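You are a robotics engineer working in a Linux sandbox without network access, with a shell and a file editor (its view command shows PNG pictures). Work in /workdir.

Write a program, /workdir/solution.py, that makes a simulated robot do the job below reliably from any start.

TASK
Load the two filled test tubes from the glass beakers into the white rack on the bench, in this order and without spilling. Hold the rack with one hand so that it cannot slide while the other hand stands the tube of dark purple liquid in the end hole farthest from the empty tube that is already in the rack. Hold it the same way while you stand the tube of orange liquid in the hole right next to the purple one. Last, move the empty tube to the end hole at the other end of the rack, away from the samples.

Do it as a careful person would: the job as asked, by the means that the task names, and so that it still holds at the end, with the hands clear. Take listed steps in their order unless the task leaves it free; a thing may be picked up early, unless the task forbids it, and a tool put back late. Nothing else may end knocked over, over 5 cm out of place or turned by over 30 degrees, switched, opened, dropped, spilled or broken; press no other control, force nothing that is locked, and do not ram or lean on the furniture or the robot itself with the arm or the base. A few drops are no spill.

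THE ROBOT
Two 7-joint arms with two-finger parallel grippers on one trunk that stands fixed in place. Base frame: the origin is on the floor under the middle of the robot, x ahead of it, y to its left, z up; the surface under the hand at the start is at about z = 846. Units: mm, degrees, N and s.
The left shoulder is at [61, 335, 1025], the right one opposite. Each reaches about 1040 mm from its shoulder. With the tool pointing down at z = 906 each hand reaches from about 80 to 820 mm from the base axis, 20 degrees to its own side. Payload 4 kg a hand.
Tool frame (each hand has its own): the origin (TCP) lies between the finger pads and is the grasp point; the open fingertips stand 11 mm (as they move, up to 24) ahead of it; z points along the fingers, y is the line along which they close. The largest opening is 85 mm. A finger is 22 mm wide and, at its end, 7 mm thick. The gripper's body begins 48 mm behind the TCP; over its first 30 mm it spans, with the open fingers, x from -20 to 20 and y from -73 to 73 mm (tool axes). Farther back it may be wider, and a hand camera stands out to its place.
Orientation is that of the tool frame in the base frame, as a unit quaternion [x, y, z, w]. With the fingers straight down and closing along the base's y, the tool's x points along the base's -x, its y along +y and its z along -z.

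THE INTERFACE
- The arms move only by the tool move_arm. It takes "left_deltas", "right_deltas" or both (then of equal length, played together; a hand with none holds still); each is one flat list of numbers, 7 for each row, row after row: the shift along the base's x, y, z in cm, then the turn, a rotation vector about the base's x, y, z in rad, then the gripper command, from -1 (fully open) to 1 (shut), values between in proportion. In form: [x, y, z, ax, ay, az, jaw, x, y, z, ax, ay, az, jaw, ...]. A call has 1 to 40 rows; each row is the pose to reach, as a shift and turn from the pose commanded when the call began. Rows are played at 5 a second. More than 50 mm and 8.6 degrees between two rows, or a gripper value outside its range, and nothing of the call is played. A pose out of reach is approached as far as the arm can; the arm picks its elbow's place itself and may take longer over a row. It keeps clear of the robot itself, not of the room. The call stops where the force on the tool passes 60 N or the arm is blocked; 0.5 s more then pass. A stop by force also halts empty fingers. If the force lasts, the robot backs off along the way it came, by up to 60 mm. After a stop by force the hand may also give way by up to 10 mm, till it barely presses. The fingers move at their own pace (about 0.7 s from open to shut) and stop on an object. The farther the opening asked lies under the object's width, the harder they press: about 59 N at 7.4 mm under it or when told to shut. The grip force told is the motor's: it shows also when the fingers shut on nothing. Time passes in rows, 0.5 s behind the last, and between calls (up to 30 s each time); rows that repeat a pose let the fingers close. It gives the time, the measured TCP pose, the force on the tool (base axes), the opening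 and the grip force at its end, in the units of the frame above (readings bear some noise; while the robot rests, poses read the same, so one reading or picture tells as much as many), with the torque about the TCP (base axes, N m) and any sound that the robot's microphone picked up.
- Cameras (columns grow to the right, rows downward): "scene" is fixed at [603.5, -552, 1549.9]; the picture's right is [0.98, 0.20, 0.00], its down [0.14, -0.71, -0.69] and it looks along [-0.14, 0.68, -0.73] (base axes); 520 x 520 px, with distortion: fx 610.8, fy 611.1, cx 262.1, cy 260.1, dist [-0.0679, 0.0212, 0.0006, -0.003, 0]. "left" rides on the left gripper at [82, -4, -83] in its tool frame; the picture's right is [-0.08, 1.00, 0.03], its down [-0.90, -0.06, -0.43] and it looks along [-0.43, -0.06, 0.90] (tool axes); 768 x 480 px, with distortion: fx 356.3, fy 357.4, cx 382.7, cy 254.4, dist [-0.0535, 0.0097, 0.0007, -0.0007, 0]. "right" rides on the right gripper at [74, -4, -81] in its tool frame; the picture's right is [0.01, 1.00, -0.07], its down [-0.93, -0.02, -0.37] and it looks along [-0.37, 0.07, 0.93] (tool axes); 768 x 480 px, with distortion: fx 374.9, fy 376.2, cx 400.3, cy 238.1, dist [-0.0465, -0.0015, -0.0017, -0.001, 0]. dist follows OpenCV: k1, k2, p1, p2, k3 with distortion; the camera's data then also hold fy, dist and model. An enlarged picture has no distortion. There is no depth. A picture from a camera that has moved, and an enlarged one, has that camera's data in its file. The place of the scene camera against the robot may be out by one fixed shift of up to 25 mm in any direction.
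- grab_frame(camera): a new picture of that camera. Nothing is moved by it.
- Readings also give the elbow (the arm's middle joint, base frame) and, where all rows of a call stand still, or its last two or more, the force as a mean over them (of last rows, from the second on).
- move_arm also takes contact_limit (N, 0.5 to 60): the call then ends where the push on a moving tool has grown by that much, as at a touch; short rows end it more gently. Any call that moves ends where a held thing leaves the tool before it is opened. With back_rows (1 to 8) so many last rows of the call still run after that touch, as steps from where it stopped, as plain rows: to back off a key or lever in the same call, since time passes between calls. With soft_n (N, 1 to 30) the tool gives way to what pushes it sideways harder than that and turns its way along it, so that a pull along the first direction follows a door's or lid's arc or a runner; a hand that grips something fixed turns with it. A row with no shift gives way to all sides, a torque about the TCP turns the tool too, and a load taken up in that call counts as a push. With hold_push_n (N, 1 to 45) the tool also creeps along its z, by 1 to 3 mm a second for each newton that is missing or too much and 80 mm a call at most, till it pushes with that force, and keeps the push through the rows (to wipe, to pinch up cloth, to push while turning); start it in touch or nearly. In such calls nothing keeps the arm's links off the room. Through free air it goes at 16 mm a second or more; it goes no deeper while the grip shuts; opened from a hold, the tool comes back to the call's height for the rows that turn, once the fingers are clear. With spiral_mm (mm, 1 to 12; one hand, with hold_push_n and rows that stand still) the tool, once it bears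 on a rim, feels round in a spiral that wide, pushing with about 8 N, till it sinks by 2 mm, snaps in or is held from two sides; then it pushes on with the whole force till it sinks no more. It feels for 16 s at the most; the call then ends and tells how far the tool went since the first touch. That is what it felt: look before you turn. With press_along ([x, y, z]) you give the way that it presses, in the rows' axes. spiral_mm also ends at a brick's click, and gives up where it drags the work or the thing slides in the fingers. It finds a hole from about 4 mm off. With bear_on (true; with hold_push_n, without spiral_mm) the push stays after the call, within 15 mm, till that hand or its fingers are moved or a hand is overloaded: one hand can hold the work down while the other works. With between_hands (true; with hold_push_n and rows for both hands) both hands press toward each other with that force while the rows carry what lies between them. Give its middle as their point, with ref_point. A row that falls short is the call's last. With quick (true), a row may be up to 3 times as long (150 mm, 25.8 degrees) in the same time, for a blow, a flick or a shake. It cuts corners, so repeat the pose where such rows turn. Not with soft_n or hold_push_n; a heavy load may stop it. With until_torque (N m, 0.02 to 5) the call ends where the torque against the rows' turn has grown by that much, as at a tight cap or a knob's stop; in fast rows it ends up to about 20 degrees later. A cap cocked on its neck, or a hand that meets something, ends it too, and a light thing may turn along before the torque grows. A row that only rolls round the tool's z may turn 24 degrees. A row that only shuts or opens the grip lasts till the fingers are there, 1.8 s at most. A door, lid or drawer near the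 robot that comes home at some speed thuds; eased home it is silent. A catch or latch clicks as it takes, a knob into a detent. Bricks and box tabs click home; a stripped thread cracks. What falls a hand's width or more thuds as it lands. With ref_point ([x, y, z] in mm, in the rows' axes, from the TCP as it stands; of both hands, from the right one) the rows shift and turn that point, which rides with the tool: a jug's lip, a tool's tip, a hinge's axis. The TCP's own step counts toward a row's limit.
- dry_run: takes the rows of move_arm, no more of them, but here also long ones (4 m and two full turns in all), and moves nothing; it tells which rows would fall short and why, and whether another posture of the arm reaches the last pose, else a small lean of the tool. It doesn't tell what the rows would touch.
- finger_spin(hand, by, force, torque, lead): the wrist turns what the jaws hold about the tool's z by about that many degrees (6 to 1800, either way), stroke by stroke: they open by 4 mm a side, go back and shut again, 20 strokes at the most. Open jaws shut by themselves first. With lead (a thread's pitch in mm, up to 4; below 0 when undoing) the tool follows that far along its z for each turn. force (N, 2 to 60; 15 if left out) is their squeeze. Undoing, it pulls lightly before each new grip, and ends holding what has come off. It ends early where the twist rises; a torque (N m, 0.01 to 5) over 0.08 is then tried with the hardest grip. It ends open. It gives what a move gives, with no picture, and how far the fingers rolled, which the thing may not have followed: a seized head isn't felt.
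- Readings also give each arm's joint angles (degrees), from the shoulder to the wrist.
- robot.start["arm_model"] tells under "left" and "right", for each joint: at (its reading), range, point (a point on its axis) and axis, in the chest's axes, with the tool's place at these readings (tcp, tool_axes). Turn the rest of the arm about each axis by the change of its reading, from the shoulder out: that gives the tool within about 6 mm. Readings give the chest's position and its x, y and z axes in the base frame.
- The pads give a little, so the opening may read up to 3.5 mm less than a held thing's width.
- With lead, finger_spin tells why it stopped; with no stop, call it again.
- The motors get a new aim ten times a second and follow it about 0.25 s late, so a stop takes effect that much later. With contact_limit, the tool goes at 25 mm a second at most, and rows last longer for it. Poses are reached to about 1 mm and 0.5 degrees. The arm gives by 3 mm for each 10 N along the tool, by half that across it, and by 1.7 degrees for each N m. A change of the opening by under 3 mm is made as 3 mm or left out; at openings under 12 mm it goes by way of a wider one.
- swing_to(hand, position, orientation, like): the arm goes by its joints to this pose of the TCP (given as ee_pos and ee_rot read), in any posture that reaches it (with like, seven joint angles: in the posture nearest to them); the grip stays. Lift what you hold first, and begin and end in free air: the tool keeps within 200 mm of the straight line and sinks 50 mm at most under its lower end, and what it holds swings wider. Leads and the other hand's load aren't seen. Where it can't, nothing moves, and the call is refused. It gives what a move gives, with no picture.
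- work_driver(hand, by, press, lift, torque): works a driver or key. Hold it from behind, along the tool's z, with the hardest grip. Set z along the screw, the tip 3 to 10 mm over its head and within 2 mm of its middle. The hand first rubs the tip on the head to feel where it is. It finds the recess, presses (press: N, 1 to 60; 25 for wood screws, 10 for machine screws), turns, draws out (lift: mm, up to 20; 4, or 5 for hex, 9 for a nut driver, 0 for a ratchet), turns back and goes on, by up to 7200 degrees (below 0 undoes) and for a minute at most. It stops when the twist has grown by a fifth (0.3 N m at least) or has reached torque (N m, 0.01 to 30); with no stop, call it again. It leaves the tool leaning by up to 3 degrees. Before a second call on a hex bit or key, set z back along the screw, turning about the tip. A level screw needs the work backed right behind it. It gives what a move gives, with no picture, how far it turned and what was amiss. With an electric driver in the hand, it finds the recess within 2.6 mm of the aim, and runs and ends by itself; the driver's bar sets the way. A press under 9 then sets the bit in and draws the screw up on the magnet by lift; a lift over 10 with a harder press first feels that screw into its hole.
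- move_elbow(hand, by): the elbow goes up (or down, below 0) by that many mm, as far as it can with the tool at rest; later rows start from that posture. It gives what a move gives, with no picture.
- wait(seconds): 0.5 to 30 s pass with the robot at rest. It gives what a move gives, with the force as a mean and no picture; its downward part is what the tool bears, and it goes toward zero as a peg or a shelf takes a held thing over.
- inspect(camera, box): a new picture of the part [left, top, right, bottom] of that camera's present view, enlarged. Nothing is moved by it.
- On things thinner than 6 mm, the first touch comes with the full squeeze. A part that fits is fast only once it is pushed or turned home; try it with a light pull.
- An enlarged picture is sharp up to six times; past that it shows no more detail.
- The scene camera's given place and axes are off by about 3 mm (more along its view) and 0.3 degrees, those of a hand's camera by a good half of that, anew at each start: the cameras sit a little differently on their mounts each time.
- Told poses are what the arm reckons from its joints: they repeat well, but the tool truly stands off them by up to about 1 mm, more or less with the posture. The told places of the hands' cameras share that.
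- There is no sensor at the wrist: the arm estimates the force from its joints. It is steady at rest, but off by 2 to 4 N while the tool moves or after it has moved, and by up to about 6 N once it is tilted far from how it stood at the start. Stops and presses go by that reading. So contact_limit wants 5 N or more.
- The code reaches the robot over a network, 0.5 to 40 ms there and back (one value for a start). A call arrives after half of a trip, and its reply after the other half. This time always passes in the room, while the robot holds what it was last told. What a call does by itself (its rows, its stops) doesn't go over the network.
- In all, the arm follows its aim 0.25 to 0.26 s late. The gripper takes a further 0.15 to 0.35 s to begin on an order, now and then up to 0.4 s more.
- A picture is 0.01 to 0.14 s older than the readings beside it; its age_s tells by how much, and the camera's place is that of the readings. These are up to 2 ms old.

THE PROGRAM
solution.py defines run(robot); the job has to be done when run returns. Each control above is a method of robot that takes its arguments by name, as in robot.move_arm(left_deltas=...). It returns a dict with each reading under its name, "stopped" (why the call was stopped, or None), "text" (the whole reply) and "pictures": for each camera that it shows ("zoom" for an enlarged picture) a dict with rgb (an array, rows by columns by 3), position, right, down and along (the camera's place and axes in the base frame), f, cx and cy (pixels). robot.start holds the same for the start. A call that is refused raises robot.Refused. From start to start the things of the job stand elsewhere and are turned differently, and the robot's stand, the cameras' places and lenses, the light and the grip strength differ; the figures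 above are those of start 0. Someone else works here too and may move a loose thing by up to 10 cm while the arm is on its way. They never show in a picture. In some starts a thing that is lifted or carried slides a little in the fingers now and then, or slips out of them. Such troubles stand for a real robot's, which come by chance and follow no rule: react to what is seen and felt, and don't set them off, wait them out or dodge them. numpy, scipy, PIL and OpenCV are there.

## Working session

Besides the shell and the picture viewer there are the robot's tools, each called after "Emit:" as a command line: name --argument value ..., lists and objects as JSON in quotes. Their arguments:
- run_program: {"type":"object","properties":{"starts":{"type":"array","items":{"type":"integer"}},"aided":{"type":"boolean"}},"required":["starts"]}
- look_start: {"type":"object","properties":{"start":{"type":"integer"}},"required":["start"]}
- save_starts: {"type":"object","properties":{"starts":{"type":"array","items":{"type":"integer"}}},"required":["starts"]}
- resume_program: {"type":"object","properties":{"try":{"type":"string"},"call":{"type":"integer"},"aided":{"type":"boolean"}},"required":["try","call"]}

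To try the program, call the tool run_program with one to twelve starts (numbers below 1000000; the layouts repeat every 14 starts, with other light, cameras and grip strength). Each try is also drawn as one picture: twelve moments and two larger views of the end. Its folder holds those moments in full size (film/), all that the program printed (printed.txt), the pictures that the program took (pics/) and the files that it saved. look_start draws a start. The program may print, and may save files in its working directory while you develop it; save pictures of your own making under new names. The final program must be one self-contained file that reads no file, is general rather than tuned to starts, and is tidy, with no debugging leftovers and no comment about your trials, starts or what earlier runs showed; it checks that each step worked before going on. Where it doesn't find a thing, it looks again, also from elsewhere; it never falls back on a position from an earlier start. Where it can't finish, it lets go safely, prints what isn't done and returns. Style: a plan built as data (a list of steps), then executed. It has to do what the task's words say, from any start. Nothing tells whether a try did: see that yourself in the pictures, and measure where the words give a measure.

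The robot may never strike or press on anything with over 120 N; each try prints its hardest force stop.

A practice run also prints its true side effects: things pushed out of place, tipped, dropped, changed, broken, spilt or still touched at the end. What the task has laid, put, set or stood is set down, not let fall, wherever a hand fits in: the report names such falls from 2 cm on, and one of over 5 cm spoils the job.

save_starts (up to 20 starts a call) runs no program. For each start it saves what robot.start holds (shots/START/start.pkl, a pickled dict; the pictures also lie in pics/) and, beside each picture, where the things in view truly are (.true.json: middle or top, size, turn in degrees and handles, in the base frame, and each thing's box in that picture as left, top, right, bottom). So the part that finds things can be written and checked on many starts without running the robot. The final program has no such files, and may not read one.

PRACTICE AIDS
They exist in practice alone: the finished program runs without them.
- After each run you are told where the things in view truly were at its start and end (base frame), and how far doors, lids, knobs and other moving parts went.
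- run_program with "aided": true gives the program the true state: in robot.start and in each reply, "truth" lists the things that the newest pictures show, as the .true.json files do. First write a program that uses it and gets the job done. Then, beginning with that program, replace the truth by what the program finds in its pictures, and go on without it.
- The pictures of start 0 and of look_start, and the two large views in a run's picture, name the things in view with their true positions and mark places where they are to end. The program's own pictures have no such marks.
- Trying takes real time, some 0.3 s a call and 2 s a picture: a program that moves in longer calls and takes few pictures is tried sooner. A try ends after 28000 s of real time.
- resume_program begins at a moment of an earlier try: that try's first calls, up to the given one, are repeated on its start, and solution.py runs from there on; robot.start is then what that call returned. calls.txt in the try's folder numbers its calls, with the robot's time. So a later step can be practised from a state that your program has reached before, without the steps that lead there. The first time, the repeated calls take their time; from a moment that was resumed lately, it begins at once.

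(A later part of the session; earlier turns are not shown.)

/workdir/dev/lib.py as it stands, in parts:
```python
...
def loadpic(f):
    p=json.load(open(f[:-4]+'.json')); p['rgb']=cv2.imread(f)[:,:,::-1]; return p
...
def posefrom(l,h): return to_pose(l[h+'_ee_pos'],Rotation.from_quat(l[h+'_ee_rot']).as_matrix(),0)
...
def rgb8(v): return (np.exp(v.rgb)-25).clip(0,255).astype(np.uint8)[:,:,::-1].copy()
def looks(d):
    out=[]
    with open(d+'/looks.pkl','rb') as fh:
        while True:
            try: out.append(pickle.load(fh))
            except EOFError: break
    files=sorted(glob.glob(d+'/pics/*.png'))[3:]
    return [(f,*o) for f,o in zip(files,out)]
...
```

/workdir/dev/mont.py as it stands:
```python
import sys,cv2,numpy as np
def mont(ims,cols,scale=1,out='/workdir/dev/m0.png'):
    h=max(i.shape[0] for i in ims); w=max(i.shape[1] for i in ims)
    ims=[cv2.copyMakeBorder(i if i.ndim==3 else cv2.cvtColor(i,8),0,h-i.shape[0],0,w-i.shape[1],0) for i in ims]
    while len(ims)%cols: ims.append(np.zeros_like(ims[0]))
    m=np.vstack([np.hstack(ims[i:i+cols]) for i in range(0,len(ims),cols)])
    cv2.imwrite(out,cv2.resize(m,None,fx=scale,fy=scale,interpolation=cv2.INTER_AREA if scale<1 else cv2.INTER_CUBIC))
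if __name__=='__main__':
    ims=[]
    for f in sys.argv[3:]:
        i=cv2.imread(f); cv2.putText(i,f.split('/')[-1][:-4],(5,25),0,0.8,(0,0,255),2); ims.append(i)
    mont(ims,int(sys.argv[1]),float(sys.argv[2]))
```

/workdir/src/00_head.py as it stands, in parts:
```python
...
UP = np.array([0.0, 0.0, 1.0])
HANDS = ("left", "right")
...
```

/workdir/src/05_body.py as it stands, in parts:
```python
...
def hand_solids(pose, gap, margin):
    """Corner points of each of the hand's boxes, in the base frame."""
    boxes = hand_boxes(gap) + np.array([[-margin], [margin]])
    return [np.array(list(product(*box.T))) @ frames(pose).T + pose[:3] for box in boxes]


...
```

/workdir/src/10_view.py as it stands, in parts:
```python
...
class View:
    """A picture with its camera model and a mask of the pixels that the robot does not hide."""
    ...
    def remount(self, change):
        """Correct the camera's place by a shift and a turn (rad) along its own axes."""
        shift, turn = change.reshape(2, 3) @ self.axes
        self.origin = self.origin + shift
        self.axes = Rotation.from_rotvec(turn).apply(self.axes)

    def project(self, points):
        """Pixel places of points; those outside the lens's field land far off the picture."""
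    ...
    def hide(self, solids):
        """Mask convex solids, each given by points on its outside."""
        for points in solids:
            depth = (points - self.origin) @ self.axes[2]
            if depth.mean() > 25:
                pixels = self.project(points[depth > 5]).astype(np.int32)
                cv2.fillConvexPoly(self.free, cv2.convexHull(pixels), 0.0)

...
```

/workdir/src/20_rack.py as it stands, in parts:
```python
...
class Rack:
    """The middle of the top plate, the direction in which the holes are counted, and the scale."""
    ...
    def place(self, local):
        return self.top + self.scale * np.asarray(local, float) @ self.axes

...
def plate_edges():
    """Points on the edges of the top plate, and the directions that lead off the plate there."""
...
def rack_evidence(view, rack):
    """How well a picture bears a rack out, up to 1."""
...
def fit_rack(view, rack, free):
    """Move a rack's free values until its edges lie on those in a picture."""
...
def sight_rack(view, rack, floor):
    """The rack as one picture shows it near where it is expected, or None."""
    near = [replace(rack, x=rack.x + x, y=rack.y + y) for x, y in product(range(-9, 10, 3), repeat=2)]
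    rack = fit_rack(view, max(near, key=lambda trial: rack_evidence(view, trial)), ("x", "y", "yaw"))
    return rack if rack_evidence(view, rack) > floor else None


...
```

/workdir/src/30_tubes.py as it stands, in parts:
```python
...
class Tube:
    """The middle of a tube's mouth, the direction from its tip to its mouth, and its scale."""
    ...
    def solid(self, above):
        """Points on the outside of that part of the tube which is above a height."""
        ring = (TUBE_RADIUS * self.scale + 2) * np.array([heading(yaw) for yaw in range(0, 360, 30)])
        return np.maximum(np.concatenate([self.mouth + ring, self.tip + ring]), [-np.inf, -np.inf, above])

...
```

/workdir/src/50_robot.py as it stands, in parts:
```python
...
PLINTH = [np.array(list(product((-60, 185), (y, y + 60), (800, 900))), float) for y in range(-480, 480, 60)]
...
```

Emit:
run_program --starts '[20,21,22,23,24,25,26,27,28,29,30,31]' --aided true

```text
start 20: the program ran to its end; ended at 205 s after 116 calls; force stops 0; side effects: none; picture: runs/010_start20/film.png
truly, at the start (base frame, mm): test tube rack middle [421.0, 38.0, 871.0], turned 129.0 degrees; test tube middle [623.0, -49.0, 914.0], turned -92.0 degrees; first rack hole top [463.0, -15.0, 836.0], turned 129.0 degrees; test tube middle [587.0, -183.0, 914.0], turned -92.0 degrees; second rack hole top [446.0, 6.0, 836.0], turned 129.0 degrees; test tube middle [413.0, 49.0, 914.0], turned 129.0 degrees; sixth rack hole top [379.0, 91.0, 836.0], turned 129.0 degrees; lab beaker middle [587.0, -182.0, 881.0], turned -92.0 degrees; lab beaker middle [623.0, -47.0, 881.0], turned -92.0 degrees; dial middle [692.0, -351.0, 880.0], turned to 0.0 degrees (shut 0.0, open 355.0); distiller power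 switch middle [648.0, -472.0, 929.0], turned to -0.0 degrees (shut 0.0, open 50.0); marker middle [714.0, -179.0, 839.0], turned 28.0 degrees; kitchen timer middle [692.0, -351.0, 849.0], turned -126.0 degrees; conical flask middle [656.0, 90.0, 905.0], turned -48.0 degrees; marker cap middle [740.0, -227.0, 839.0], turned 28.0 degrees
truly, at the end (base frame, mm): test tube rack middle [420.0, 39.0, 871.0], turned 129.0 degrees; test tube middle [464.0, -15.0, 914.0], turned -100.0 degrees; first rack hole top [463.0, -14.0, 836.0], turned 129.0 degrees; test tube middle [446.0, 5.0, 914.0], turned -99.0 degrees; second rack hole top [446.0, 7.0, 836.0], turned 129.0 degrees; test tube middle [378.0, 94.0, 914.0], turned 123.0 degrees; sixth rack hole top [378.0, 92.0, 836.0], turned 129.0 degrees; bottle cap middle [677.0, 521.0, 1001.0], turned -84.0 degrees; distiller power switch middle [648.0, -472.0, 929.0], turned to -0.0 degrees (shut 0.0, open 50.0); lab beaker middle [587.0, -182.0, 881.0], turned -92.0 degrees; dial middle [692.0, -351.0, 880.0], turned to 0.0 degrees (shut 0.0, open 355.0); first heat key middle [640.0, -559.0, 918.0], slid to -0.0 (shut 0.0, open 2.0); sample bottle middle [677.0, 521.0, 919.0], turned -84.0 degrees; kitchen timer middle [692.0, -351.0, 849.0], turned -126.0 degrees; stirring rod middle [429.0, 586.0, 835.0], turned -141.0 degrees
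truly, parts that move: dial turns from 0 (shut) to 355 (open) degrees: 0 at the start, 0 to 0 on the way, 0 at the end; distiller power switch turns from 0 (shut) to 50 (open) degrees: -0 at the start, -0 to -0 on the way, -0 at the end; first heat key slides from 0 (shut) to 2 (open) mm: -0 at the start, -0 to -0 on the way, -0 at the end; burette stopcock turns from 0 (shut) to 90 (open) degrees: 0 at the start, 0 to 0 on the way, 0 at the end
The rack is loaded.

start 21: the program ran to its end; ended at 199 s after 113 calls; force stops 0; side effects: none; picture: runs/010_start21/film.png
truly, at the start (base frame, mm): test tube rack middle [463.0, -96.0, 892.0], turned -155.0 degrees; test tube middle [638.0, -151.0, 936.0], turned -97.0 degrees; first rack hole top [526.0, -66.0, 856.0], turned -155.0 degrees; test tube middle [590.0, -285.0, 936.0], turned -97.0 degrees; second rack hole top [501.0, -78.0, 856.0], turned -155.0 degrees; test tube middle [450.0, -102.0, 937.0], turned -155.0 degrees; sixth rack hole top [400.0, -125.0, 856.0], turned -155.0 degrees; lab beaker middle [590.0, -283.0, 900.0], turned -97.0 degrees; lab beaker middle [638.0, -149.0, 900.0], turned -97.0 degrees; jar lid middle [707.0, -370.0, 947.0], turned -134.0 degrees; conical flask middle [644.0, -17.0, 934.0], turned -137.0 degrees; bead jar middle [707.0, -370.0, 902.0], turned -134.0 degrees; dial middle [646.0, -511.0, 906.0], turned to 0.0 degrees (shut 0.0, open 355.0)
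truly, at the end (base frame, mm): test tube rack middle [463.0, -96.0, 892.0], turned -155.0 degrees; test tube middle [526.0, -64.0, 937.0], turned -87.0 degrees; first rack hole top [526.0, -66.0, 856.0], turned -155.0 degrees; test tube middle [498.0, -78.0, 937.0], turned -102.0 degrees; second rack hole top [501.0, -78.0, 856.0], turned -155.0 degrees; test tube middle [401.0, -123.0, 937.0], turned -160.0 degrees; sixth rack hole top [400.0, -125.0, 856.0], turned -155.0 degrees; lab beaker middle [590.0, -283.0, 900.0], turned -97.0 degrees; stirring rod middle [388.0, 527.0, 856.0], turned -93.0 degrees; dial middle [646.0, -511.0, 906.0], turned to 0.0 degrees (shut 0.0, open 355.0); lab beaker middle [638.0, -149.0, 900.0], turned -97.0 degrees; bead jar middle [707.0, -370.0, 902.0], turned -134.0 degrees; kitchen timer middle [646.0, -511.0, 871.0], turned -140.0 degrees; sample bottle middle [748.0, 426.0, 936.0], turned -135.0 degrees
truly, parts that move: dial turns from 0 (shut) to 355 (open) degrees: 0 at the start, 0 to 0 on the way, 0 at the end; distiller power switch turns from 0 (shut) to 50 (open) degrees: -0 at the start, -0 to -0 on the way, -0 at the end; burette stopcock turns from 0 (shut) to 90 (open) degrees: 0 at the start, 0 to 0 on the way, 0 at the end
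The rack is loaded.

start 22: the program ran to its end; ended at 217 s after 123 calls; force stops 0; side effects: none; picture: runs/010_start22/film.png
truly, at the start (base frame, mm): test tube rack middle [536.0, 177.0, 797.0], turned -18.0 degrees; test tube middle [649.0, -115.0, 837.0], turned -91.0 degrees; first rack hole top [477.0, 197.0, 766.0], turned -18.0 degrees; test tube middle [619.0, -237.0, 837.0], turned -91.0 degrees; second rack hole top [501.0, 189.0, 766.0], turned -18.0 degrees; test tube middle [547.0, 173.0, 837.0], turned -18.0 degrees; sixth rack hole top [594.0, 158.0, 766.0], turned -18.0 degrees; measuring cylinder middle [613.0, 272.0, 880.0], turned -57.0 degrees; bottle cap middle [699.0, 401.0, 914.0], turned -85.0 degrees; bottle cap middle [666.0, 488.0, 914.0], turned -141.0 degrees; lab beaker middle [649.0, -113.0, 810.0], turned -91.0 degrees; conical flask middle [598.0, 57.0, 834.0], turned -56.0 degrees; lab beaker middle [619.0, -235.0, 810.0], turned -91.0 degrees; sample bottle middle [699.0, 401.0, 840.0], turned -85.0 degrees; stirring rod middle [381.0, 475.0, 765.0], turned -90.0 degrees; sample bottle middle [666.0, 488.0, 840.0], turned -141.0 degrees
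truly, at the end (base frame, mm): test tube rack middle [535.0, 177.0, 797.0], turned -18.0 degrees; test tube middle [477.0, 195.0, 837.0], turned -116.0 degrees; first rack hole top [477.0, 197.0, 766.0], turned -18.0 degrees; test tube middle [502.0, 187.0, 837.0], turned -92.0 degrees; second rack hole top [500.0, 189.0, 766.0], turned -18.0 degrees; test tube middle [593.0, 158.0, 837.0], turned 9.0 degrees; sixth rack hole top [593.0, 158.0, 766.0], turned -18.0 degrees; measuring cylinder middle [613.0, 272.0, 880.0], turned -57.0 degrees; bottle cap middle [699.0, 401.0, 914.0], turned -85.0 degrees; bottle cap middle [666.0, 488.0, 914.0], turned -141.0 degrees; lab beaker middle [619.0, -235.0, 810.0], turned -91.0 degrees; stirring rod middle [381.0, 475.0, 765.0], turned -90.0 degrees; distiller power switch middle [680.0, -497.0, 850.0], turned to -0.0 degrees (shut 0.0, open 50.0); sample bottle middle [699.0, 401.0, 840.0], turned -85.0 degrees; sample bottle middle [666.0, 488.0, 840.0], turned -141.0 degrees; bottle cap middle [689.0, 584.0, 914.0], turned -81.0 degrees
truly, parts that move: distiller power switch turns from 0 (shut) to 50 (open) degrees: -0 at the start, -0 to -0 on the way, -0 at the end; dial turns from 0 (shut) to 355 (open) degrees: 0 at the start, 0 to 0 on the way, 0 at the end; first heat key slides from 0 (shut) to 1 (open) mm: -0 at the start, -0 to -0 on the way, -0 at the end; burette stopcock turns from 0 (shut) to 90 (open) degrees: 0 at the start, 0 to 0 on the way, 0 at the end
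The rack is loaded.

start 23: the program ran to its end; ended at 206 s after 116 calls; force stops 0; side effects: none; picture: runs/010_start23/film.png
truly, at the start (base frame, mm): test tube rack middle [555.0, 129.0, 874.0], turned -99.0 degrees; test tube middle [644.0, -28.0, 918.0], turned -90.0 degrees; first rack hole top [566.0, 196.0, 839.0], turned -99.0 degrees; test tube middle [613.0, -165.0, 918.0], turned -90.0 degrees; second rack hole top [561.0, 169.0, 839.0], turned -99.0 degrees; test tube middle [553.0, 115.0, 918.0], turned -99.0 degrees; sixth rack hole top [544.0, 61.0, 839.0], turned -99.0 degrees; lab beaker middle [613.0, -163.0, 882.0], turned -90.0 degrees; lab beaker middle [644.0, -26.0, 882.0], turned -90.0 degrees; dial middle [650.0, -358.0, 887.0], turned to 0.0 degrees (shut 0.0, open 355.0); marker middle [739.0, -145.0, 843.0], turned 75.0 degrees; measuring cylinder middle [794.0, -58.0, 974.0], turned 127.0 degrees; kitchen timer middle [650.0, -358.0, 854.0], turned -97.0 degrees; marker cap middle [792.0, -159.0, 843.0], turned 75.0 degrees; distiller power switch middle [685.0, -453.0, 933.0], turned to -0.0 degrees (shut 0.0, open 50.0)
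truly, at the end (base frame, mm): test tube rack middle [556.0, 129.0, 874.0], turned -99.0 degrees; test tube middle [566.0, 196.0, 918.0], turned -77.0 degrees; first rack hole top [567.0, 196.0, 839.0], turned -99.0 degrees; test tube middle [562.0, 170.0, 918.0], turned -80.0 degrees; second rack hole top [563.0, 169.0, 839.0], turned -99.0 degrees; test tube middle [544.0, 61.0, 918.0], turned -94.0 degrees; sixth rack hole top [545.0, 61.0, 839.0], turned -99.0 degrees; bottle cap middle [677.0, 533.0, 991.0], turned -110.0 degrees; dial middle [650.0, -358.0, 887.0], turned to 0.0 degrees (shut 0.0, open 355.0); distiller power switch middle [685.0, -453.0, 933.0], turned to -0.0 degrees (shut 0.0, open 50.0); lab beaker middle [613.0, -163.0, 882.0], turned -90.0 degrees; kitchen timer middle [650.0, -358.0, 854.0], turned -97.0 degrees; first heat key middle [681.0, -541.0, 922.0], slid to -0.0 (shut 0.0, open 2.0); conical flask middle [696.0, 188.0, 908.0], turned -77.0 degrees; sample bottle middle [677.0, 533.0, 915.0], turned -110.0 degrees; stirring rod middle [363.0, 587.0, 838.0], turned -100.0 degrees
truly, parts that move: dial turns from 0 (shut) to 355 (open) degrees: 0 at the start, 0 to 0 on the way, 0 at the end; distiller power switch turns from 0 (shut) to 50 (open) degrees: -0 at the start, -0 to -0 on the way, -0 at the end; first heat key slides from 0 (shut) to 2 (open) mm: -0 at the start, -0 to -0 on the way, -0 at the end; stop volume dial turns from 0 (shut) to 120 (open) degrees: 0 at the start, 0 to 0 on the way, 0 at the end; burette stopcock turns from 0 (shut) to 90 (open) degrees: 0 at the start, 0 to 0 on the way, 0 at the end
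The rack is loaded.

start 24: the program ran to its end; ended at 282 s after 164 calls; force stops 0; side effects: none; picture: runs/010_start24/film.png
truly, at the start (base frame, mm): test tube rack middle [393.0, 21.0, 811.0], turned -179.0 degrees; test tube middle [631.0, -58.0, 851.0], turned -89.0 degrees; first rack hole top [456.0, 22.0, 779.0], turned -179.0 degrees; test tube middle [604.0, -184.0, 851.0], turned -89.0 degrees; second rack hole top [431.0, 21.0, 779.0], turned -179.0 degrees; test tube middle [381.0, 20.0, 851.0], turned -179.0 degrees; sixth rack hole top [331.0, 19.0, 779.0], turned -179.0 degrees; lab beaker middle [604.0, -182.0, 818.0], turned -89.0 degrees; dial middle [662.0, -349.0, 823.0], turned to 0.0 degrees (shut 0.0, open 355.0); distiller power switch middle [676.0, -447.0, 865.0], turned to -0.0 degrees (shut 0.0, open 50.0); conical flask middle [676.0, 121.0, 844.0], turned -69.0 degrees; kitchen timer middle [662.0, -349.0, 792.0], turned -116.0 degrees; lab beaker middle [631.0, -56.0, 818.0], turned -89.0 degrees; marker middle [712.0, -234.0, 782.0], turned 45.0 degrees; water hose middle [810.0, -464.0, 1141.0]; first heat key middle [674.0, -527.0, 854.0], slid to -0.0 (shut 0.0, open 1.0)
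truly, at the end (base frame, mm): test tube rack middle [393.0, 20.0, 811.0], turned -179.0 degrees; test tube middle [456.0, 22.0, 851.0], turned -52.0 degrees; first rack hole top [456.0, 21.0, 779.0], turned -179.0 degrees; test tube middle [430.0, 22.0, 851.0], turned 3.0 degrees; second rack hole top [431.0, 21.0, 779.0], turned -179.0 degrees; test tube middle [331.0, 20.0, 851.0], turned -178.0 degrees; sixth rack hole top [331.0, 19.0, 779.0], turned -179.0 degrees; bottle cap middle [639.0, 454.0, 912.0], turned -31.0 degrees; bottle cap middle [623.0, 550.0, 912.0], turned -83.0 degrees; stirring rod middle [390.0, 445.0, 778.0], turned -62.0 degrees; distiller power switch middle [676.0, -447.0, 865.0], turned to -0.0 degrees (shut 0.0, open 50.0); sample bottle middle [639.0, 454.0, 846.0], turned -31.0 degrees; dial middle [662.0, -349.0, 823.0], turned to 0.0 degrees (shut 0.0, open 355.0); lab beaker middle [604.0, -182.0, 818.0], turned -89.0 degrees; water hose middle [810.0, -464.0, 1141.0]; kitchen timer middle [662.0, -349.0, 792.0], turned -116.0 degrees
truly, parts that move: dial turns from 0 (shut) to 355 (open) degrees: 0 at the start, 0 to 0 on the way, 0 at the end; distiller power switch turns from 0 (shut) to 50 (open) degrees: -0 at the start, -0 to -0 on the way, -0 at the end; first heat key slides from 0 (shut) to 1 (open) mm: -0 at the start, -0 to -0 on the way, -0 at the end; burette stopcock turns from 0 (shut) to 90 (open) degrees: 0 at the start, 0 to 0 on the way, 0 at the end
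Could not hold the rack: the rack is not where it was.
The rack is loaded.

start 25: the program ran to its end; ended at 218 s after 122 calls; force stops 0; side effects: none; picture: runs/010_start25/film.png
truly, at the start (base frame, mm): test tube rack middle [376.0, 160.0, 891.0], turned -98.0 degrees; test tube middle [648.0, 17.0, 935.0], turned -84.0 degrees; first rack hole top [386.0, 229.0, 855.0], turned -98.0 degrees; test tube middle [630.0, -125.0, 935.0], turned -84.0 degrees; second rack hole top [382.0, 202.0, 855.0], turned -98.0 degrees; test tube middle [374.0, 146.0, 936.0], turned -98.0 degrees; sixth rack hole top [366.0, 91.0, 855.0], turned -98.0 degrees; cap middle [562.0, -267.0, 989.0], turned -43.0 degrees; lab beaker middle [630.0, -123.0, 898.0], turned -84.0 degrees; lab beaker middle [648.0, 19.0, 898.0], turned -84.0 degrees; lab bottle middle [562.0, -267.0, 924.0], turned -43.0 degrees; conical flask middle [674.0, 161.0, 923.0], turned -109.0 degrees
truly, at the end (base frame, mm): test tube rack middle [376.0, 160.0, 891.0], turned -98.0 degrees; test tube middle [387.0, 231.0, 936.0], turned -76.0 degrees; test tube middle [381.0, 200.0, 936.0], turned -79.0 degrees; second rack hole top [383.0, 202.0, 855.0], turned -98.0 degrees; test tube middle [367.0, 93.0, 936.0], turned -91.0 degrees; sixth rack hole top [366.0, 91.0, 855.0], turned -98.0 degrees; cap middle [562.0, -267.0, 989.0], turned -43.0 degrees; lab bottle middle [562.0, -267.0, 924.0], turned -43.0 degrees; bottle cap middle [636.0, 596.0, 1013.0], turned -48.0 degrees; lab beaker middle [630.0, -123.0, 898.0], turned -84.0 degrees; conical flask middle [674.0, 161.0, 923.0], turned -109.0 degrees; sample bottle middle [636.0, 596.0, 934.0], turned -48.0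 degrees
truly, parts that move: distiller power switch turns from 0 (shut) to 50 (open) degrees: -0 at the start, -0 to -0 on the way, -0 at the end; first heat key slides from 0 (shut) to 2 (open) mm: -0 at the start, -0 to -0 on the way, -0 at the end; dial turns from 0 (shut) to 355 (open) degrees: 0 at the start, 0 to 0 on the way, 0 at the end; burette stopcock turns from 0 (shut) to 90 (open) degrees: 0 at the start, 0 to 0 on the way, 0 at the end
The rack is loaded.

start 26: the program ran to its end; ended at 218 s after 111 calls; force stops 0; side effects: none; picture: runs/010_start26/film.png
truly, at the start (base frame, mm): test tube rack middle [537.0, 176.0, 791.0], turned -62.0 degrees; test tube middle [690.0, -82.0, 831.0], turned -90.0 degrees; first rack hole top [508.0, 231.0, 759.0], turned -62.0 degrees; test tube middle [662.0, -205.0, 831.0], turned -90.0 degrees; second rack hole top [519.0, 209.0, 759.0], turned -62.0 degrees; test tube middle [543.0, 166.0, 831.0], turned -62.0 degrees; sixth rack hole top [566.0, 122.0, 759.0], turned -62.0 degrees; bottle cap middle [710.0, 424.0, 902.0], turned -77.0 degrees; stirring rod middle [438.0, 489.0, 759.0], turned -80.0 degrees; bottle cap middle [678.0, 527.0, 902.0], turned -86.0 degrees; sample bottle middle [710.0, 424.0, 831.0], turned -77.0 degrees; conical flask middle [695.0, 129.0, 819.0], turned -77.0 degrees; lab beaker middle [662.0, -204.0, 802.0], turned -90.0 degrees; sample bottle middle [678.0, 527.0, 831.0], turned -86.0 degrees; lab beaker middle [690.0, -80.0, 802.0], turned -90.0 degrees
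truly, at the end (base frame, mm): test tube rack middle [538.0, 177.0, 791.0], turned -62.0 degrees; test tube middle [506.0, 231.0, 831.0], turned -61.0 degrees; first rack hole top [508.0, 232.0, 759.0], turned -62.0 degrees; test tube middle [519.0, 209.0, 831.0], turned -62.0 degrees; second rack hole top [520.0, 210.0, 759.0], turned -62.0 degrees; test tube middle [565.0, 122.0, 831.0], turned -64.0 degrees; sixth rack hole top [567.0, 123.0, 759.0], turned -62.0 degrees; bottle cap middle [710.0, 424.0, 902.0], turned -77.0 degrees; bottle cap middle [678.0, 527.0, 902.0], turned -86.0 degrees; stirring rod middle [438.0, 489.0, 759.0], turned -80.0 degrees; lab beaker middle [662.0, -204.0, 802.0], turned -90.0 degrees; sample bottle middle [710.0, 424.0, 831.0], turned -77.0 degrees; distiller power switch middle [728.0, -466.0, 844.0], turned to -0.0 degrees (shut 0.0, open 50.0); sample bottle middle [678.0, 527.0, 831.0], turned -86.0 degrees
truly, parts that move: distiller power switch turns from 0 (shut) to 50 (open) degrees: -0 at the start, -0 to -0 on the way, -0 at the end; first heat key slides from 0 (shut) to 1 (open) mm: -0 at the start, -0 to -0 on the way, -0 at the end; dial turns from 0 (shut) to 355 (open) degrees: 0 at the start, 0 to 0 on the way, 0 at the end; stop volume dial turns from 0 (shut) to 120 (open) degrees: 0 at the start, 0 to 0 on the way, 0 at the end; burette stopcock turns from 0 (shut) to 90 (open) degrees: 0 at the start, 0 to 0 on the way, 0 at the end
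The rack is loaded.

start 27: the program ran to its end; ended at 223 s after 121 calls; force stops 0; side effects: none; picture: runs/010_start27/film.png
truly, at the start (base frame, mm): test tube rack middle [369.0, 148.0, 884.0], turned 19.0 degrees; test tube middle [611.0, -122.0, 928.0], turned -92.0 degrees; first rack hole top [304.0, 126.0, 848.0], turned 19.0 degrees; test tube middle [574.0, -258.0, 928.0], turned -92.0 degrees; second rack hole top [330.0, 135.0, 848.0], turned 19.0 degrees; test tube middle [382.0, 153.0, 928.0], turned 19.0 degrees; sixth rack hole top [435.0, 171.0, 848.0], turned 19.0 degrees; bottle cap middle [525.0, 363.0, 994.0], turned -122.0 degrees; spare bottle middle [525.0, 363.0, 921.0], turned -122.0 degrees; bottle cap middle [649.0, 455.0, 994.0], turned -109.0 degrees; conical flask middle [634.0, 115.0, 918.0], turned -114.0 degrees; lab beaker middle [611.0, -120.0, 898.0], turned -92.0 degrees; lab beaker middle [574.0, -256.0, 898.0], turned -92.0 degrees; cap middle [511.0, -405.0, 980.0], turned 49.0 degrees; sample bottle middle [649.0, 455.0, 921.0], turned -109.0 degrees; bottle cap middle [628.0, 557.0, 994.0], turned -54.0 degrees
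truly, at the end (base frame, mm): test tube rack middle [369.0, 149.0, 884.0], turned 19.0 degrees; test tube middle [304.0, 125.0, 928.0], turned -88.0 degrees; first rack hole top [304.0, 126.0, 848.0], turned 19.0 degrees; test tube middle [329.0, 136.0, 928.0], turned -89.0 degrees; second rack hole top [330.0, 135.0, 848.0], turned 19.0 degrees; test tube middle [434.0, 170.0, 928.0], turned 23.0 degrees; sixth rack hole top [435.0, 171.0, 848.0], turned 19.0 degrees; bottle cap middle [525.0, 363.0, 994.0], turned -122.0 degrees; cap middle [511.0, -405.0, 980.0], turned 49.0 degrees; spare bottle middle [525.0, 363.0, 921.0], turned -122.0 degrees; lab bottle middle [511.0, -405.0, 916.0], turned 49.0 degrees; bottle cap middle [649.0, 455.0, 994.0], turned -109.0 degrees; lab beaker middle [574.0, -256.0, 898.0], turned -92.0 degrees; bottle cap middle [628.0, 557.0, 994.0], turned -54.0 degrees; sample bottle middle [649.0, 455.0, 921.0], turned -109.0 degrees; distiller power switch middle [638.0, -551.0, 943.0], turned to -0.0 degrees (shut 0.0, open 50.0)
truly, parts that move: distiller power switch turns from 0 (shut) to 50 (open) degrees: -0 at the start, -0 to -0 on the way, -0 at the end; dial turns from 0 (shut) to 355 (open) degrees: 0 at the start, 0 to 0 on the way, 0 at the end; burette stopcock turns from 0 (shut) to 90 (open) degrees: 0 at the start, 0 to 0 on the way, 0 at the end
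The rack is loaded.

start 28: the program ran to its end; ended at 216 s after 121 calls; force stops 0; side effects: none; picture: runs/010_start28/film.png
truly, at the start (base frame, mm): test tube rack middle [479.0, -27.0, 886.0], turned 176.0 degrees; test tube middle [691.0, -35.0, 929.0], turned -90.0 degrees; first rack hole top [548.0, -32.0, 850.0], turned 176.0 degrees; test tube middle [658.0, -172.0, 929.0], turned -90.0 degrees; second rack hole top [520.0, -30.0, 850.0], turned 176.0 degrees; test tube middle [465.0, -26.0, 929.0], turned 176.0 degrees; sixth rack hole top [411.0, -22.0, 850.0], turned 176.0 degrees; cap middle [566.0, -355.0, 982.0], turned -26.0 degrees; lab bottle middle [566.0, -355.0, 918.0], turned -26.0 degrees; conical flask middle [641.0, 180.0, 918.0], turned -36.0 degrees; lab beaker middle [658.0, -170.0, 893.0], turned -90.0 degrees; lab beaker middle [691.0, -33.0, 893.0], turned -90.0 degrees; dial middle [730.0, -359.0, 898.0], turned to 0.0 degrees (shut 0.0, open 355.0); kitchen timer middle [730.0, -359.0, 865.0], turned -151.0 degrees; distiller power switch middle [729.0, -461.0, 945.0], turned to -0.0 degrees (shut 0.0, open 50.0)
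truly, at the end (base frame, mm): test tube rack middle [479.0, -28.0, 886.0], turned 176.0 degrees; test tube middle [548.0, -32.0, 929.0], turned -84.0 degrees; first rack hole top [547.0, -32.0, 850.0], turned 176.0 degrees; test tube middle [520.0, -30.0, 929.0], turned -102.0 degrees; second rack hole top [520.0, -31.0, 850.0], turned 176.0 degrees; test tube middle [411.0, -23.0, 929.0], turned 172.0 degrees; sixth rack hole top [410.0, -23.0, 850.0], turned 176.0 degrees; cap middle [566.0, -355.0, 982.0], turned -26.0 degrees; lab bottle middle [566.0, -355.0, 918.0], turned -26.0 degrees; conical flask middle [641.0, 180.0, 918.0], turned -36.0 degrees; distiller power switch middle [729.0, -461.0, 945.0], turned to -0.0 degrees (shut 0.0, open 50.0); bottle cap middle [728.0, 548.0, 1002.0], turned -108.0 degrees; lab beaker middle [658.0, -170.0, 893.0], turned -90.0 degrees; stirring rod middle [455.0, 562.0, 850.0], turned -124.0 degrees; dial middle [730.0, -359.0, 898.0], turned to 0.0 degrees (shut 0.0, open 355.0)
truly, parts that move: dial turns from 0 (shut) to 355 (open) degrees: 0 at the start, 0 to 0 on the way, 0 at the end; distiller power switch turns from 0 (shut) to 50 (open) degrees: -0 at the start, -0 to -0 on the way, -0 at the end; first heat key slides from 0 (shut) to 2 (open) mm: -0 at the start, -0 to -0 on the way, -0 at the end; burette stopcock turns from 0 (shut) to 90 (open) degrees: 0 at the start, 0 to 0 on the way, 0 at the end
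The rack is loaded.

start 29: the program ran to its end; ended at 213 s after 117 calls; force stops 0; side effects: none; picture: runs/010_start29/film.png
truly, at the start (base frame, mm): test tube rack middle [443.0, 152.0, 776.0], turned 32.0 degrees; test tube middle [695.0, -15.0, 814.0], turned -89.0 degrees; first rack hole top [392.0, 120.0, 745.0], turned 32.0 degrees; test tube middle [670.0, -136.0, 814.0], turned -89.0 degrees; second rack hole top [412.0, 133.0, 745.0], turned 32.0 degrees; test tube middle [453.0, 159.0, 814.0], turned 32.0 degrees; sixth rack hole top [494.0, 185.0, 745.0], turned 32.0 degrees; bottle cap middle [706.0, 476.0, 881.0], turned -101.0 degrees; bottle cap middle [676.0, 577.0, 881.0], turned -90.0 degrees; sample bottle middle [706.0, 476.0, 813.0], turned -101.0 degrees; lab beaker middle [670.0, -135.0, 785.0], turned -89.0 degrees; stirring rod middle [407.0, 490.0, 744.0], turned -98.0 degrees; wash bottle middle [711.0, 243.0, 832.0], turned -118.0 degrees; lab beaker middle [695.0, -14.0, 785.0], turned -89.0 degrees; sample bottle middle [676.0, 577.0, 813.0], turned -90.0 degrees; conical flask middle [663.0, 94.0, 806.0], turned -98.0 degrees
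truly, at the end (base frame, mm): test tube rack middle [443.0, 152.0, 776.0], turned 33.0 degrees; test tube middle [392.0, 121.0, 814.0], turned -86.0 degrees; first rack hole top [392.0, 120.0, 745.0], turned 33.0 degrees; test tube middle [413.0, 132.0, 814.0], turned -85.0 degrees; second rack hole top [412.0, 133.0, 745.0], turned 33.0 degrees; test tube middle [495.0, 185.0, 814.0], turned 35.0 degrees; sixth rack hole top [494.0, 185.0, 745.0], turned 33.0 degrees; bottle cap middle [706.0, 476.0, 881.0], turned -101.0 degrees; stirring rod middle [407.0, 490.0, 744.0], turned -98.0 degrees; bottle cap middle [676.0, 577.0, 881.0], turned -90.0 degrees; wash bottle middle [711.0, 243.0, 832.0], turned -118.0 degrees; sample bottle middle [706.0, 476.0, 813.0], turned -101.0 degrees; lab beaker middle [670.0, -135.0, 785.0], turned -89.0 degrees
truly, parts that move: first heat key slides from 0 (shut) to 1 (open) mm: -0 at the start, -0 to -0 on the way, -0 at the end; distiller power switch turns from 0 (shut) to 50 (open) degrees: -0 at the start, -0 to -0 on the way, -0 at the end; stop volume dial turns from 0 (shut) to 120 (open) degrees: 0 at the start, 0 to 0 on the way, 0 at the end; dial turns from 0 (shut) to 355 (open) degrees: 0 at the start, 0 to 0 on the way, 0 at the end; burette stopcock turns from 0 (shut) to 90 (open) degrees: 0 at the start, 0 to 0 on the way, 0 at the end
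The rack is loaded.

start 30: the program ran to its end; ended at 217 s after 119 calls; force stops 0; side effects: none; picture: runs/010_start30/film.png
truly, at the start (base frame, mm): test tube rack middle [403.0, 45.0, 892.0], turned -1.0 degrees; test tube middle [660.0, -32.0, 935.0], turned -83.0 degrees; first rack hole top [334.0, 45.0, 856.0], turned -1.0 degrees; test tube middle [645.0, -173.0, 935.0], turned -83.0 degrees; second rack hole top [361.0, 45.0, 856.0], turned -1.0 degrees; test tube middle [417.0, 45.0, 936.0], turned -1.0 degrees; sixth rack hole top [472.0, 44.0, 856.0], turned -1.0 degrees; conical flask middle [612.0, 180.0, 923.0], turned -21.0 degrees; cap middle [583.0, -376.0, 988.0], turned -22.0 degrees; lab beaker middle [645.0, -171.0, 899.0], turned -83.0 degrees; lab bottle middle [583.0, -376.0, 924.0], turned -22.0 degrees
truly, at the end (base frame, mm): test tube rack middle [402.0, 45.0, 892.0], turned 0.0 degrees; test tube middle [333.0, 45.0, 936.0], turned -84.0 degrees; first rack hole top [333.0, 45.0, 856.0], turned 0.0 degrees; test tube middle [361.0, 44.0, 936.0], turned -83.0 degrees; second rack hole top [360.0, 45.0, 856.0], turned 0.0 degrees; test tube middle [471.0, 43.0, 936.0], turned -1.0 degrees; sixth rack hole top [471.0, 44.0, 856.0], turned 0.0 degrees; cap middle [583.0, -376.0, 988.0], turned -22.0 degrees; lab bottle middle [583.0, -376.0, 924.0], turned -22.0 degrees; bottle cap middle [612.0, 551.0, 1005.0], turned -110.0 degrees; conical flask middle [612.0, 180.0, 923.0], turned -21.0 degrees; stirring rod middle [354.0, 503.0, 856.0], turned -58.0 degrees; bottle cap middle [587.0, 647.0, 1005.0], turned -140.0 degrees; sample bottle middle [612.0, 551.0, 931.0], turned -110.0 degrees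; lab beaker middle [645.0, -171.0, 899.0], turned -83.0 degrees; distiller power switch middle [753.0, -452.0, 951.0], turned to -0.0 degrees (shut 0.0, open 50.0)
truly, parts that move: distiller power switch turns from 0 (shut) to 50 (open) degrees: -0 at the start, -0 to -0 on the way, -0 at the end; dial turns from 0 (shut) to 355 (open) degrees: 0 at the start, 0 to 0 on the way, 0 at the end; burette stopcock turns from 0 (shut) to 90 (open) degrees: 0 at the start, 0 to 0 on the way, 0 at the end
The rack is loaded.

start 31: the program ran to its end; ended at 202 s after 114 calls; force stops 0; side effects: none; picture: runs/010_start31/film.png
truly, at the start (base frame, mm): test tube rack middle [478.0, 67.0, 883.0], turned 81.0 degrees; test tube middle [625.0, 16.0, 926.0], turned -86.0 degrees; first rack hole top [468.0, 0.0, 848.0], turned 81.0 degrees; test tube middle [602.0, -122.0, 926.0], turned -86.0 degrees; second rack hole top [472.0, 27.0, 848.0], turned 81.0 degrees; test tube middle [480.0, 80.0, 927.0], turned 81.0 degrees; sixth rack hole top [489.0, 134.0, 848.0], turned 81.0 degrees; cap middle [477.0, 341.0, 978.0], turned -153.0 degrees; lab beaker middle [602.0, -120.0, 891.0], turned -86.0 degrees; measuring flask middle [541.0, -308.0, 951.0], turned -95.0 degrees; lab bottle middle [477.0, 341.0, 915.0], turned -153.0 degrees; conical flask middle [579.0, 179.0, 914.0], turned -130.0 degrees; lab beaker middle [625.0, 18.0, 891.0], turned -86.0 degrees; dial middle [716.0, -215.0, 898.0], turned to 0.0 degrees (shut 0.0, open 355.0); marker middle [711.0, -107.0, 852.0], turned 42.0 degrees; kitchen timer middle [716.0, -215.0, 863.0], turned -99.0 degrees
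truly, at the end (base frame, mm): test tube rack middle [479.0, 67.0, 883.0], turned 81.0 degrees; test tube middle [468.0, -1.0, 927.0], turned -95.0 degrees; first rack hole top [469.0, 0.0, 848.0], turned 81.0 degrees; test tube middle [472.0, 25.0, 927.0], turned -110.0 degrees; second rack hole top [473.0, 27.0, 848.0], turned 81.0 degrees; test tube middle [490.0, 134.0, 927.0], turned 88.0 degrees; sixth rack hole top [489.0, 134.0, 848.0], turned 81.0 degrees; cap middle [477.0, 341.0, 978.0], turned -153.0 degrees; lab bottle middle [477.0, 341.0, 915.0], turned -153.0 degrees; measuring flask middle [541.0, -308.0, 951.0], turned -95.0 degrees; conical flask middle [579.0, 179.0, 914.0], turned -130.0 degrees; distiller power switch middle [692.0, -403.0, 941.0], turned to -0.0 degrees (shut 0.0, open 50.0); lab beaker middle [602.0, -120.0, 891.0], turned -86.0 degrees; sample bottle middle [617.0, 577.0, 930.0], turned -31.0 degrees; dial middle [716.0, -215.0, 898.0], turned to 0.0 degrees (shut 0.0, open 355.0)
truly, parts that move: dial turns from 0 (shut) to 355 (open) degrees: 0 at the start, 0 to 0 on the way, 0 at the end; distiller power switch turns from 0 (shut) to 50 (open) degrees: -0 at the start, -0 to -0 on the way, -0 at the end; first heat key slides from 0 (shut) to 2 (open) mm: -0 at the start, -0 to -0 on the way, -0 at the end; stop volume dial turns from 0 (shut) to 120 (open) degrees: 0 at the start, 0 to 0 on the way, 0 at the end; burette stopcock turns from 0 (shut) to 90 (open) degrees: 0 at the start, 0 to 0 on the way, 0 at the end
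The rack is loaded.
```

```bash
cd /workdir && python3 dev/sum.py 010; grep -B6 SETBACK runs/010_start24/log.txt | cut -c1-250; grep -E "^(survey|holds)" runs/010_start24/log.txt | cut -c1-300
```

```text
010_start20 n 116 S11/11 B41,40 M50,47,46 r77 18.5/18.1 s-0.6 r76 r67 19.1 s0.3 r71 r75 19.1 s0.0 r72 
010_start21 n 113 S10/10 B44,43,32 M46,44,44 r63 18.2 s0.7 r63 r69 19.1 s0.1 r70 r73 18.5 s0.7 r74 
010_start22 n 123 S13/13 B45,41 M45,41,38 r65 17.2/15.9 s-0.3 r76 r66 16.4 s-0.9 r70 r73 16.8 s-0.0 r74 
010_start23 n 116 S13/13 B44,44 M54,50,47 r59 noseen 0.07 18.4/18.0 s0.4 r60 r76 18.7/18.4 s0.8 r75 r78 19.0 s0.5 r78 
010_start24 n 164 S11/11 B45,40,31 M48,46,43 noseen 0.55 SETBACK the rack is not where it was S11/11 B45,44,33 M49,45,44 r64 16.5/15.9 s-0.6 r62 r68 17.6 s1.0 r69 r75 17.6 s0.1 r64 
010_start25 n 122 S9/9 B45,41,31 M44,44,42 r62 18.4/18.0 s-2.1 r56 r67 19.6/18.4 s0.6 r69 r77 18.4 s0.1 r74 
010_start26 n 111 S12/12 B41,40,32 M48,47,46 r67 17.1 s0.4 r56 r74 17.1 s0.0 r74 r74 17.1 s0.4 r75 
010_start27 n 121 S7/7 B43,39 M47,46,43 r63 19.7 s0.1 r60 r70 18.3 s-0.1 r68 r76 19.1 s0.1 r76 
010_start28 n 121 S11/11 B43,43,32 M51,49,43 r77 18.9/17.8 s0.3 r77 r70 19.2 s-0.0 r73 r75 18.9 s0.7 r75 
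010_start29 n 117 S9/9 B47,44,30 M52,47,39 r76 16.0 s0.6 r64 r69 16.0 s-0.0 r65 r72 16.0 s0.0 r75 
010_start30 n 119 S9/9 B44,44,31 M48,45,44 r76 19.2 s0.1 r73 r70 19.2 s0.0 r67 r76 18.8 s-0.1 r76 
010_start31 n 114 S11/11 B50,47,37 M53,50,48 r59 noseen 0.06 19.3 s0.1 r62 r76 noseen 0.06 18.7 s-0.3 r77 r78 17.6 s-0.2 r78 
 # 40 move_arm 73.8 ('l', [333.2, 67.4, 1023.0], 60.5, [-0.2, -1.7, 0.7], [17, 14, -53, 104, 34, 70, 77]) 
 # 41 move_elbow 75.4 ('l', [333.9, 68.1, 1023.2], 60.5, [1.1, -1.9, 0.0], [33, 10, -31, 104, 28, 67, 83]) left hand out of reach, approached as far as the arm can: row 1
 # 42 move_arm 77.7 ('l', [315.3, 18.9, 906.1], 60.5, [-0.5, -0.4, 1.0], [45, 21, -28, 120, 51, 45, 68]) 
 # 43 move_elbow 79.2 ('l', [315.8, 18.9, 906.0], 60.5, [0.2, -1.1, 1.8], [62, 18, -7, 120, 42, 39, 76]) left hand out of reach, approached as far as the arm can: row 1
 # 44 grab_frame left 
seen None 0.554
SETBACK the rack is not where it was
survey Rack(x=(393.613), y=(20.251), z=(845.669), yaw=(0.942), scale=(0.964)) {'left': ([-0.23, -0.02, -2.28, 0. , -0. , -0. ]), 'right': ([-1.47, 0.6 , 2.7 , -0. , 0. , -0. ])}
holds ((1.007), 'left', Hold(pads=(79.0, 0, -11), yaw=0, tilt=-25, width=44.0)) ((1.011), 'left', Hold(pads=(79.0, 0, -11), yaw=180, tilt=30, width=44.0)) ((1.198), 'right', Hold(pads=(79.0, 0, -11), yaw=0, tilt=-25, width=44.0))
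survey Rack(x=(393.817), y=(20.169), z=(844.615), yaw=(181.003), scale=(0.964)) {'left': ([ 0.8 , -0.24, 0.42, -0. , -0. , -0. ]), 'right': ([-0.18, -0.74, 1.12, -0. , -0. , -0. ])}
holds ((1.010), 'left', Hold(pads=(79.0, 0, -11), yaw=180, tilt=30, width=44.0)) ((1.204), 'right', Hold(pads=(79.0, 0, -11), yaw=0, tilt=-25, width=44.0)) ((1.805), 'right', Hold(pads=(79.0, 0, -11), yaw=180, tilt=30, width=44.0))
```

```bash
cd /workdir/dev && cat > s12.py <<'E'
from lib import *
d='/workdir/runs/010_start24'
S=pickle.load(open(sorted(glob.glob(d+'/scene*.pkl'))[0],'rb')); rack=Rack(*S['rack'])
for f,n,c,l,t in looks(d):
    if n==44:
        v=View(loadpic(f),c); v.remount(S['m'][c]); v.hide(PLINTH)
        for h in HANDS: v.hide(hand_solids(posefrom(l,h),l[h+'_finger_gap'],1.0 if h==c else 5.0))
        v.hide([Tube(m,UP,rack.scale).solid(rack.z) for m in S['M']])
        print(rack_evidence(v,rack)); r=sight_rack(v,rack,0); print(r,rack_evidence(v,r)); r2=fit_rack(v,r,('x','y','z','yaw')); print(r2,rack_evidence(v,r2)); print([x for x in t if 'rack' in x['name']][0])
        im=rgb8(v); im[v.free<0.5]//=2
        for p in v.project(r.place(plate_edges()[0])): cv2.circle(im,tuple(int(round(a)) for a in p),1,(0,0,255),-1)
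        cv2.imwrite('m0.png',im)
E
python3 s12.py
```

```text
0.7329777937669021
Rack(x=np.float64(395.7380103618481), y=np.float64(21.186829445293455), z=np.float64(845.6695375973019), yaw=np.float64(180.9875661271152), scale=np.float64(0.964521098424375)) 0.7185437051873458
Rack(x=np.float64(395.7559476109052), y=np.float64(21.187769638300132), z=np.float64(845.6520640991507), yaw=np.float64(180.98747122691182), scale=np.float64(0.964521098424375)) 0.7185835587350946
{'name': 'test tube rack', 'centre': [393.0, 21.0, 811.0], 'size': [162.0, 42.0, 72.0], 'yaw': -179.0, 'tilt': 0, 'foot_top_z': [775.0, 847.0]}
```

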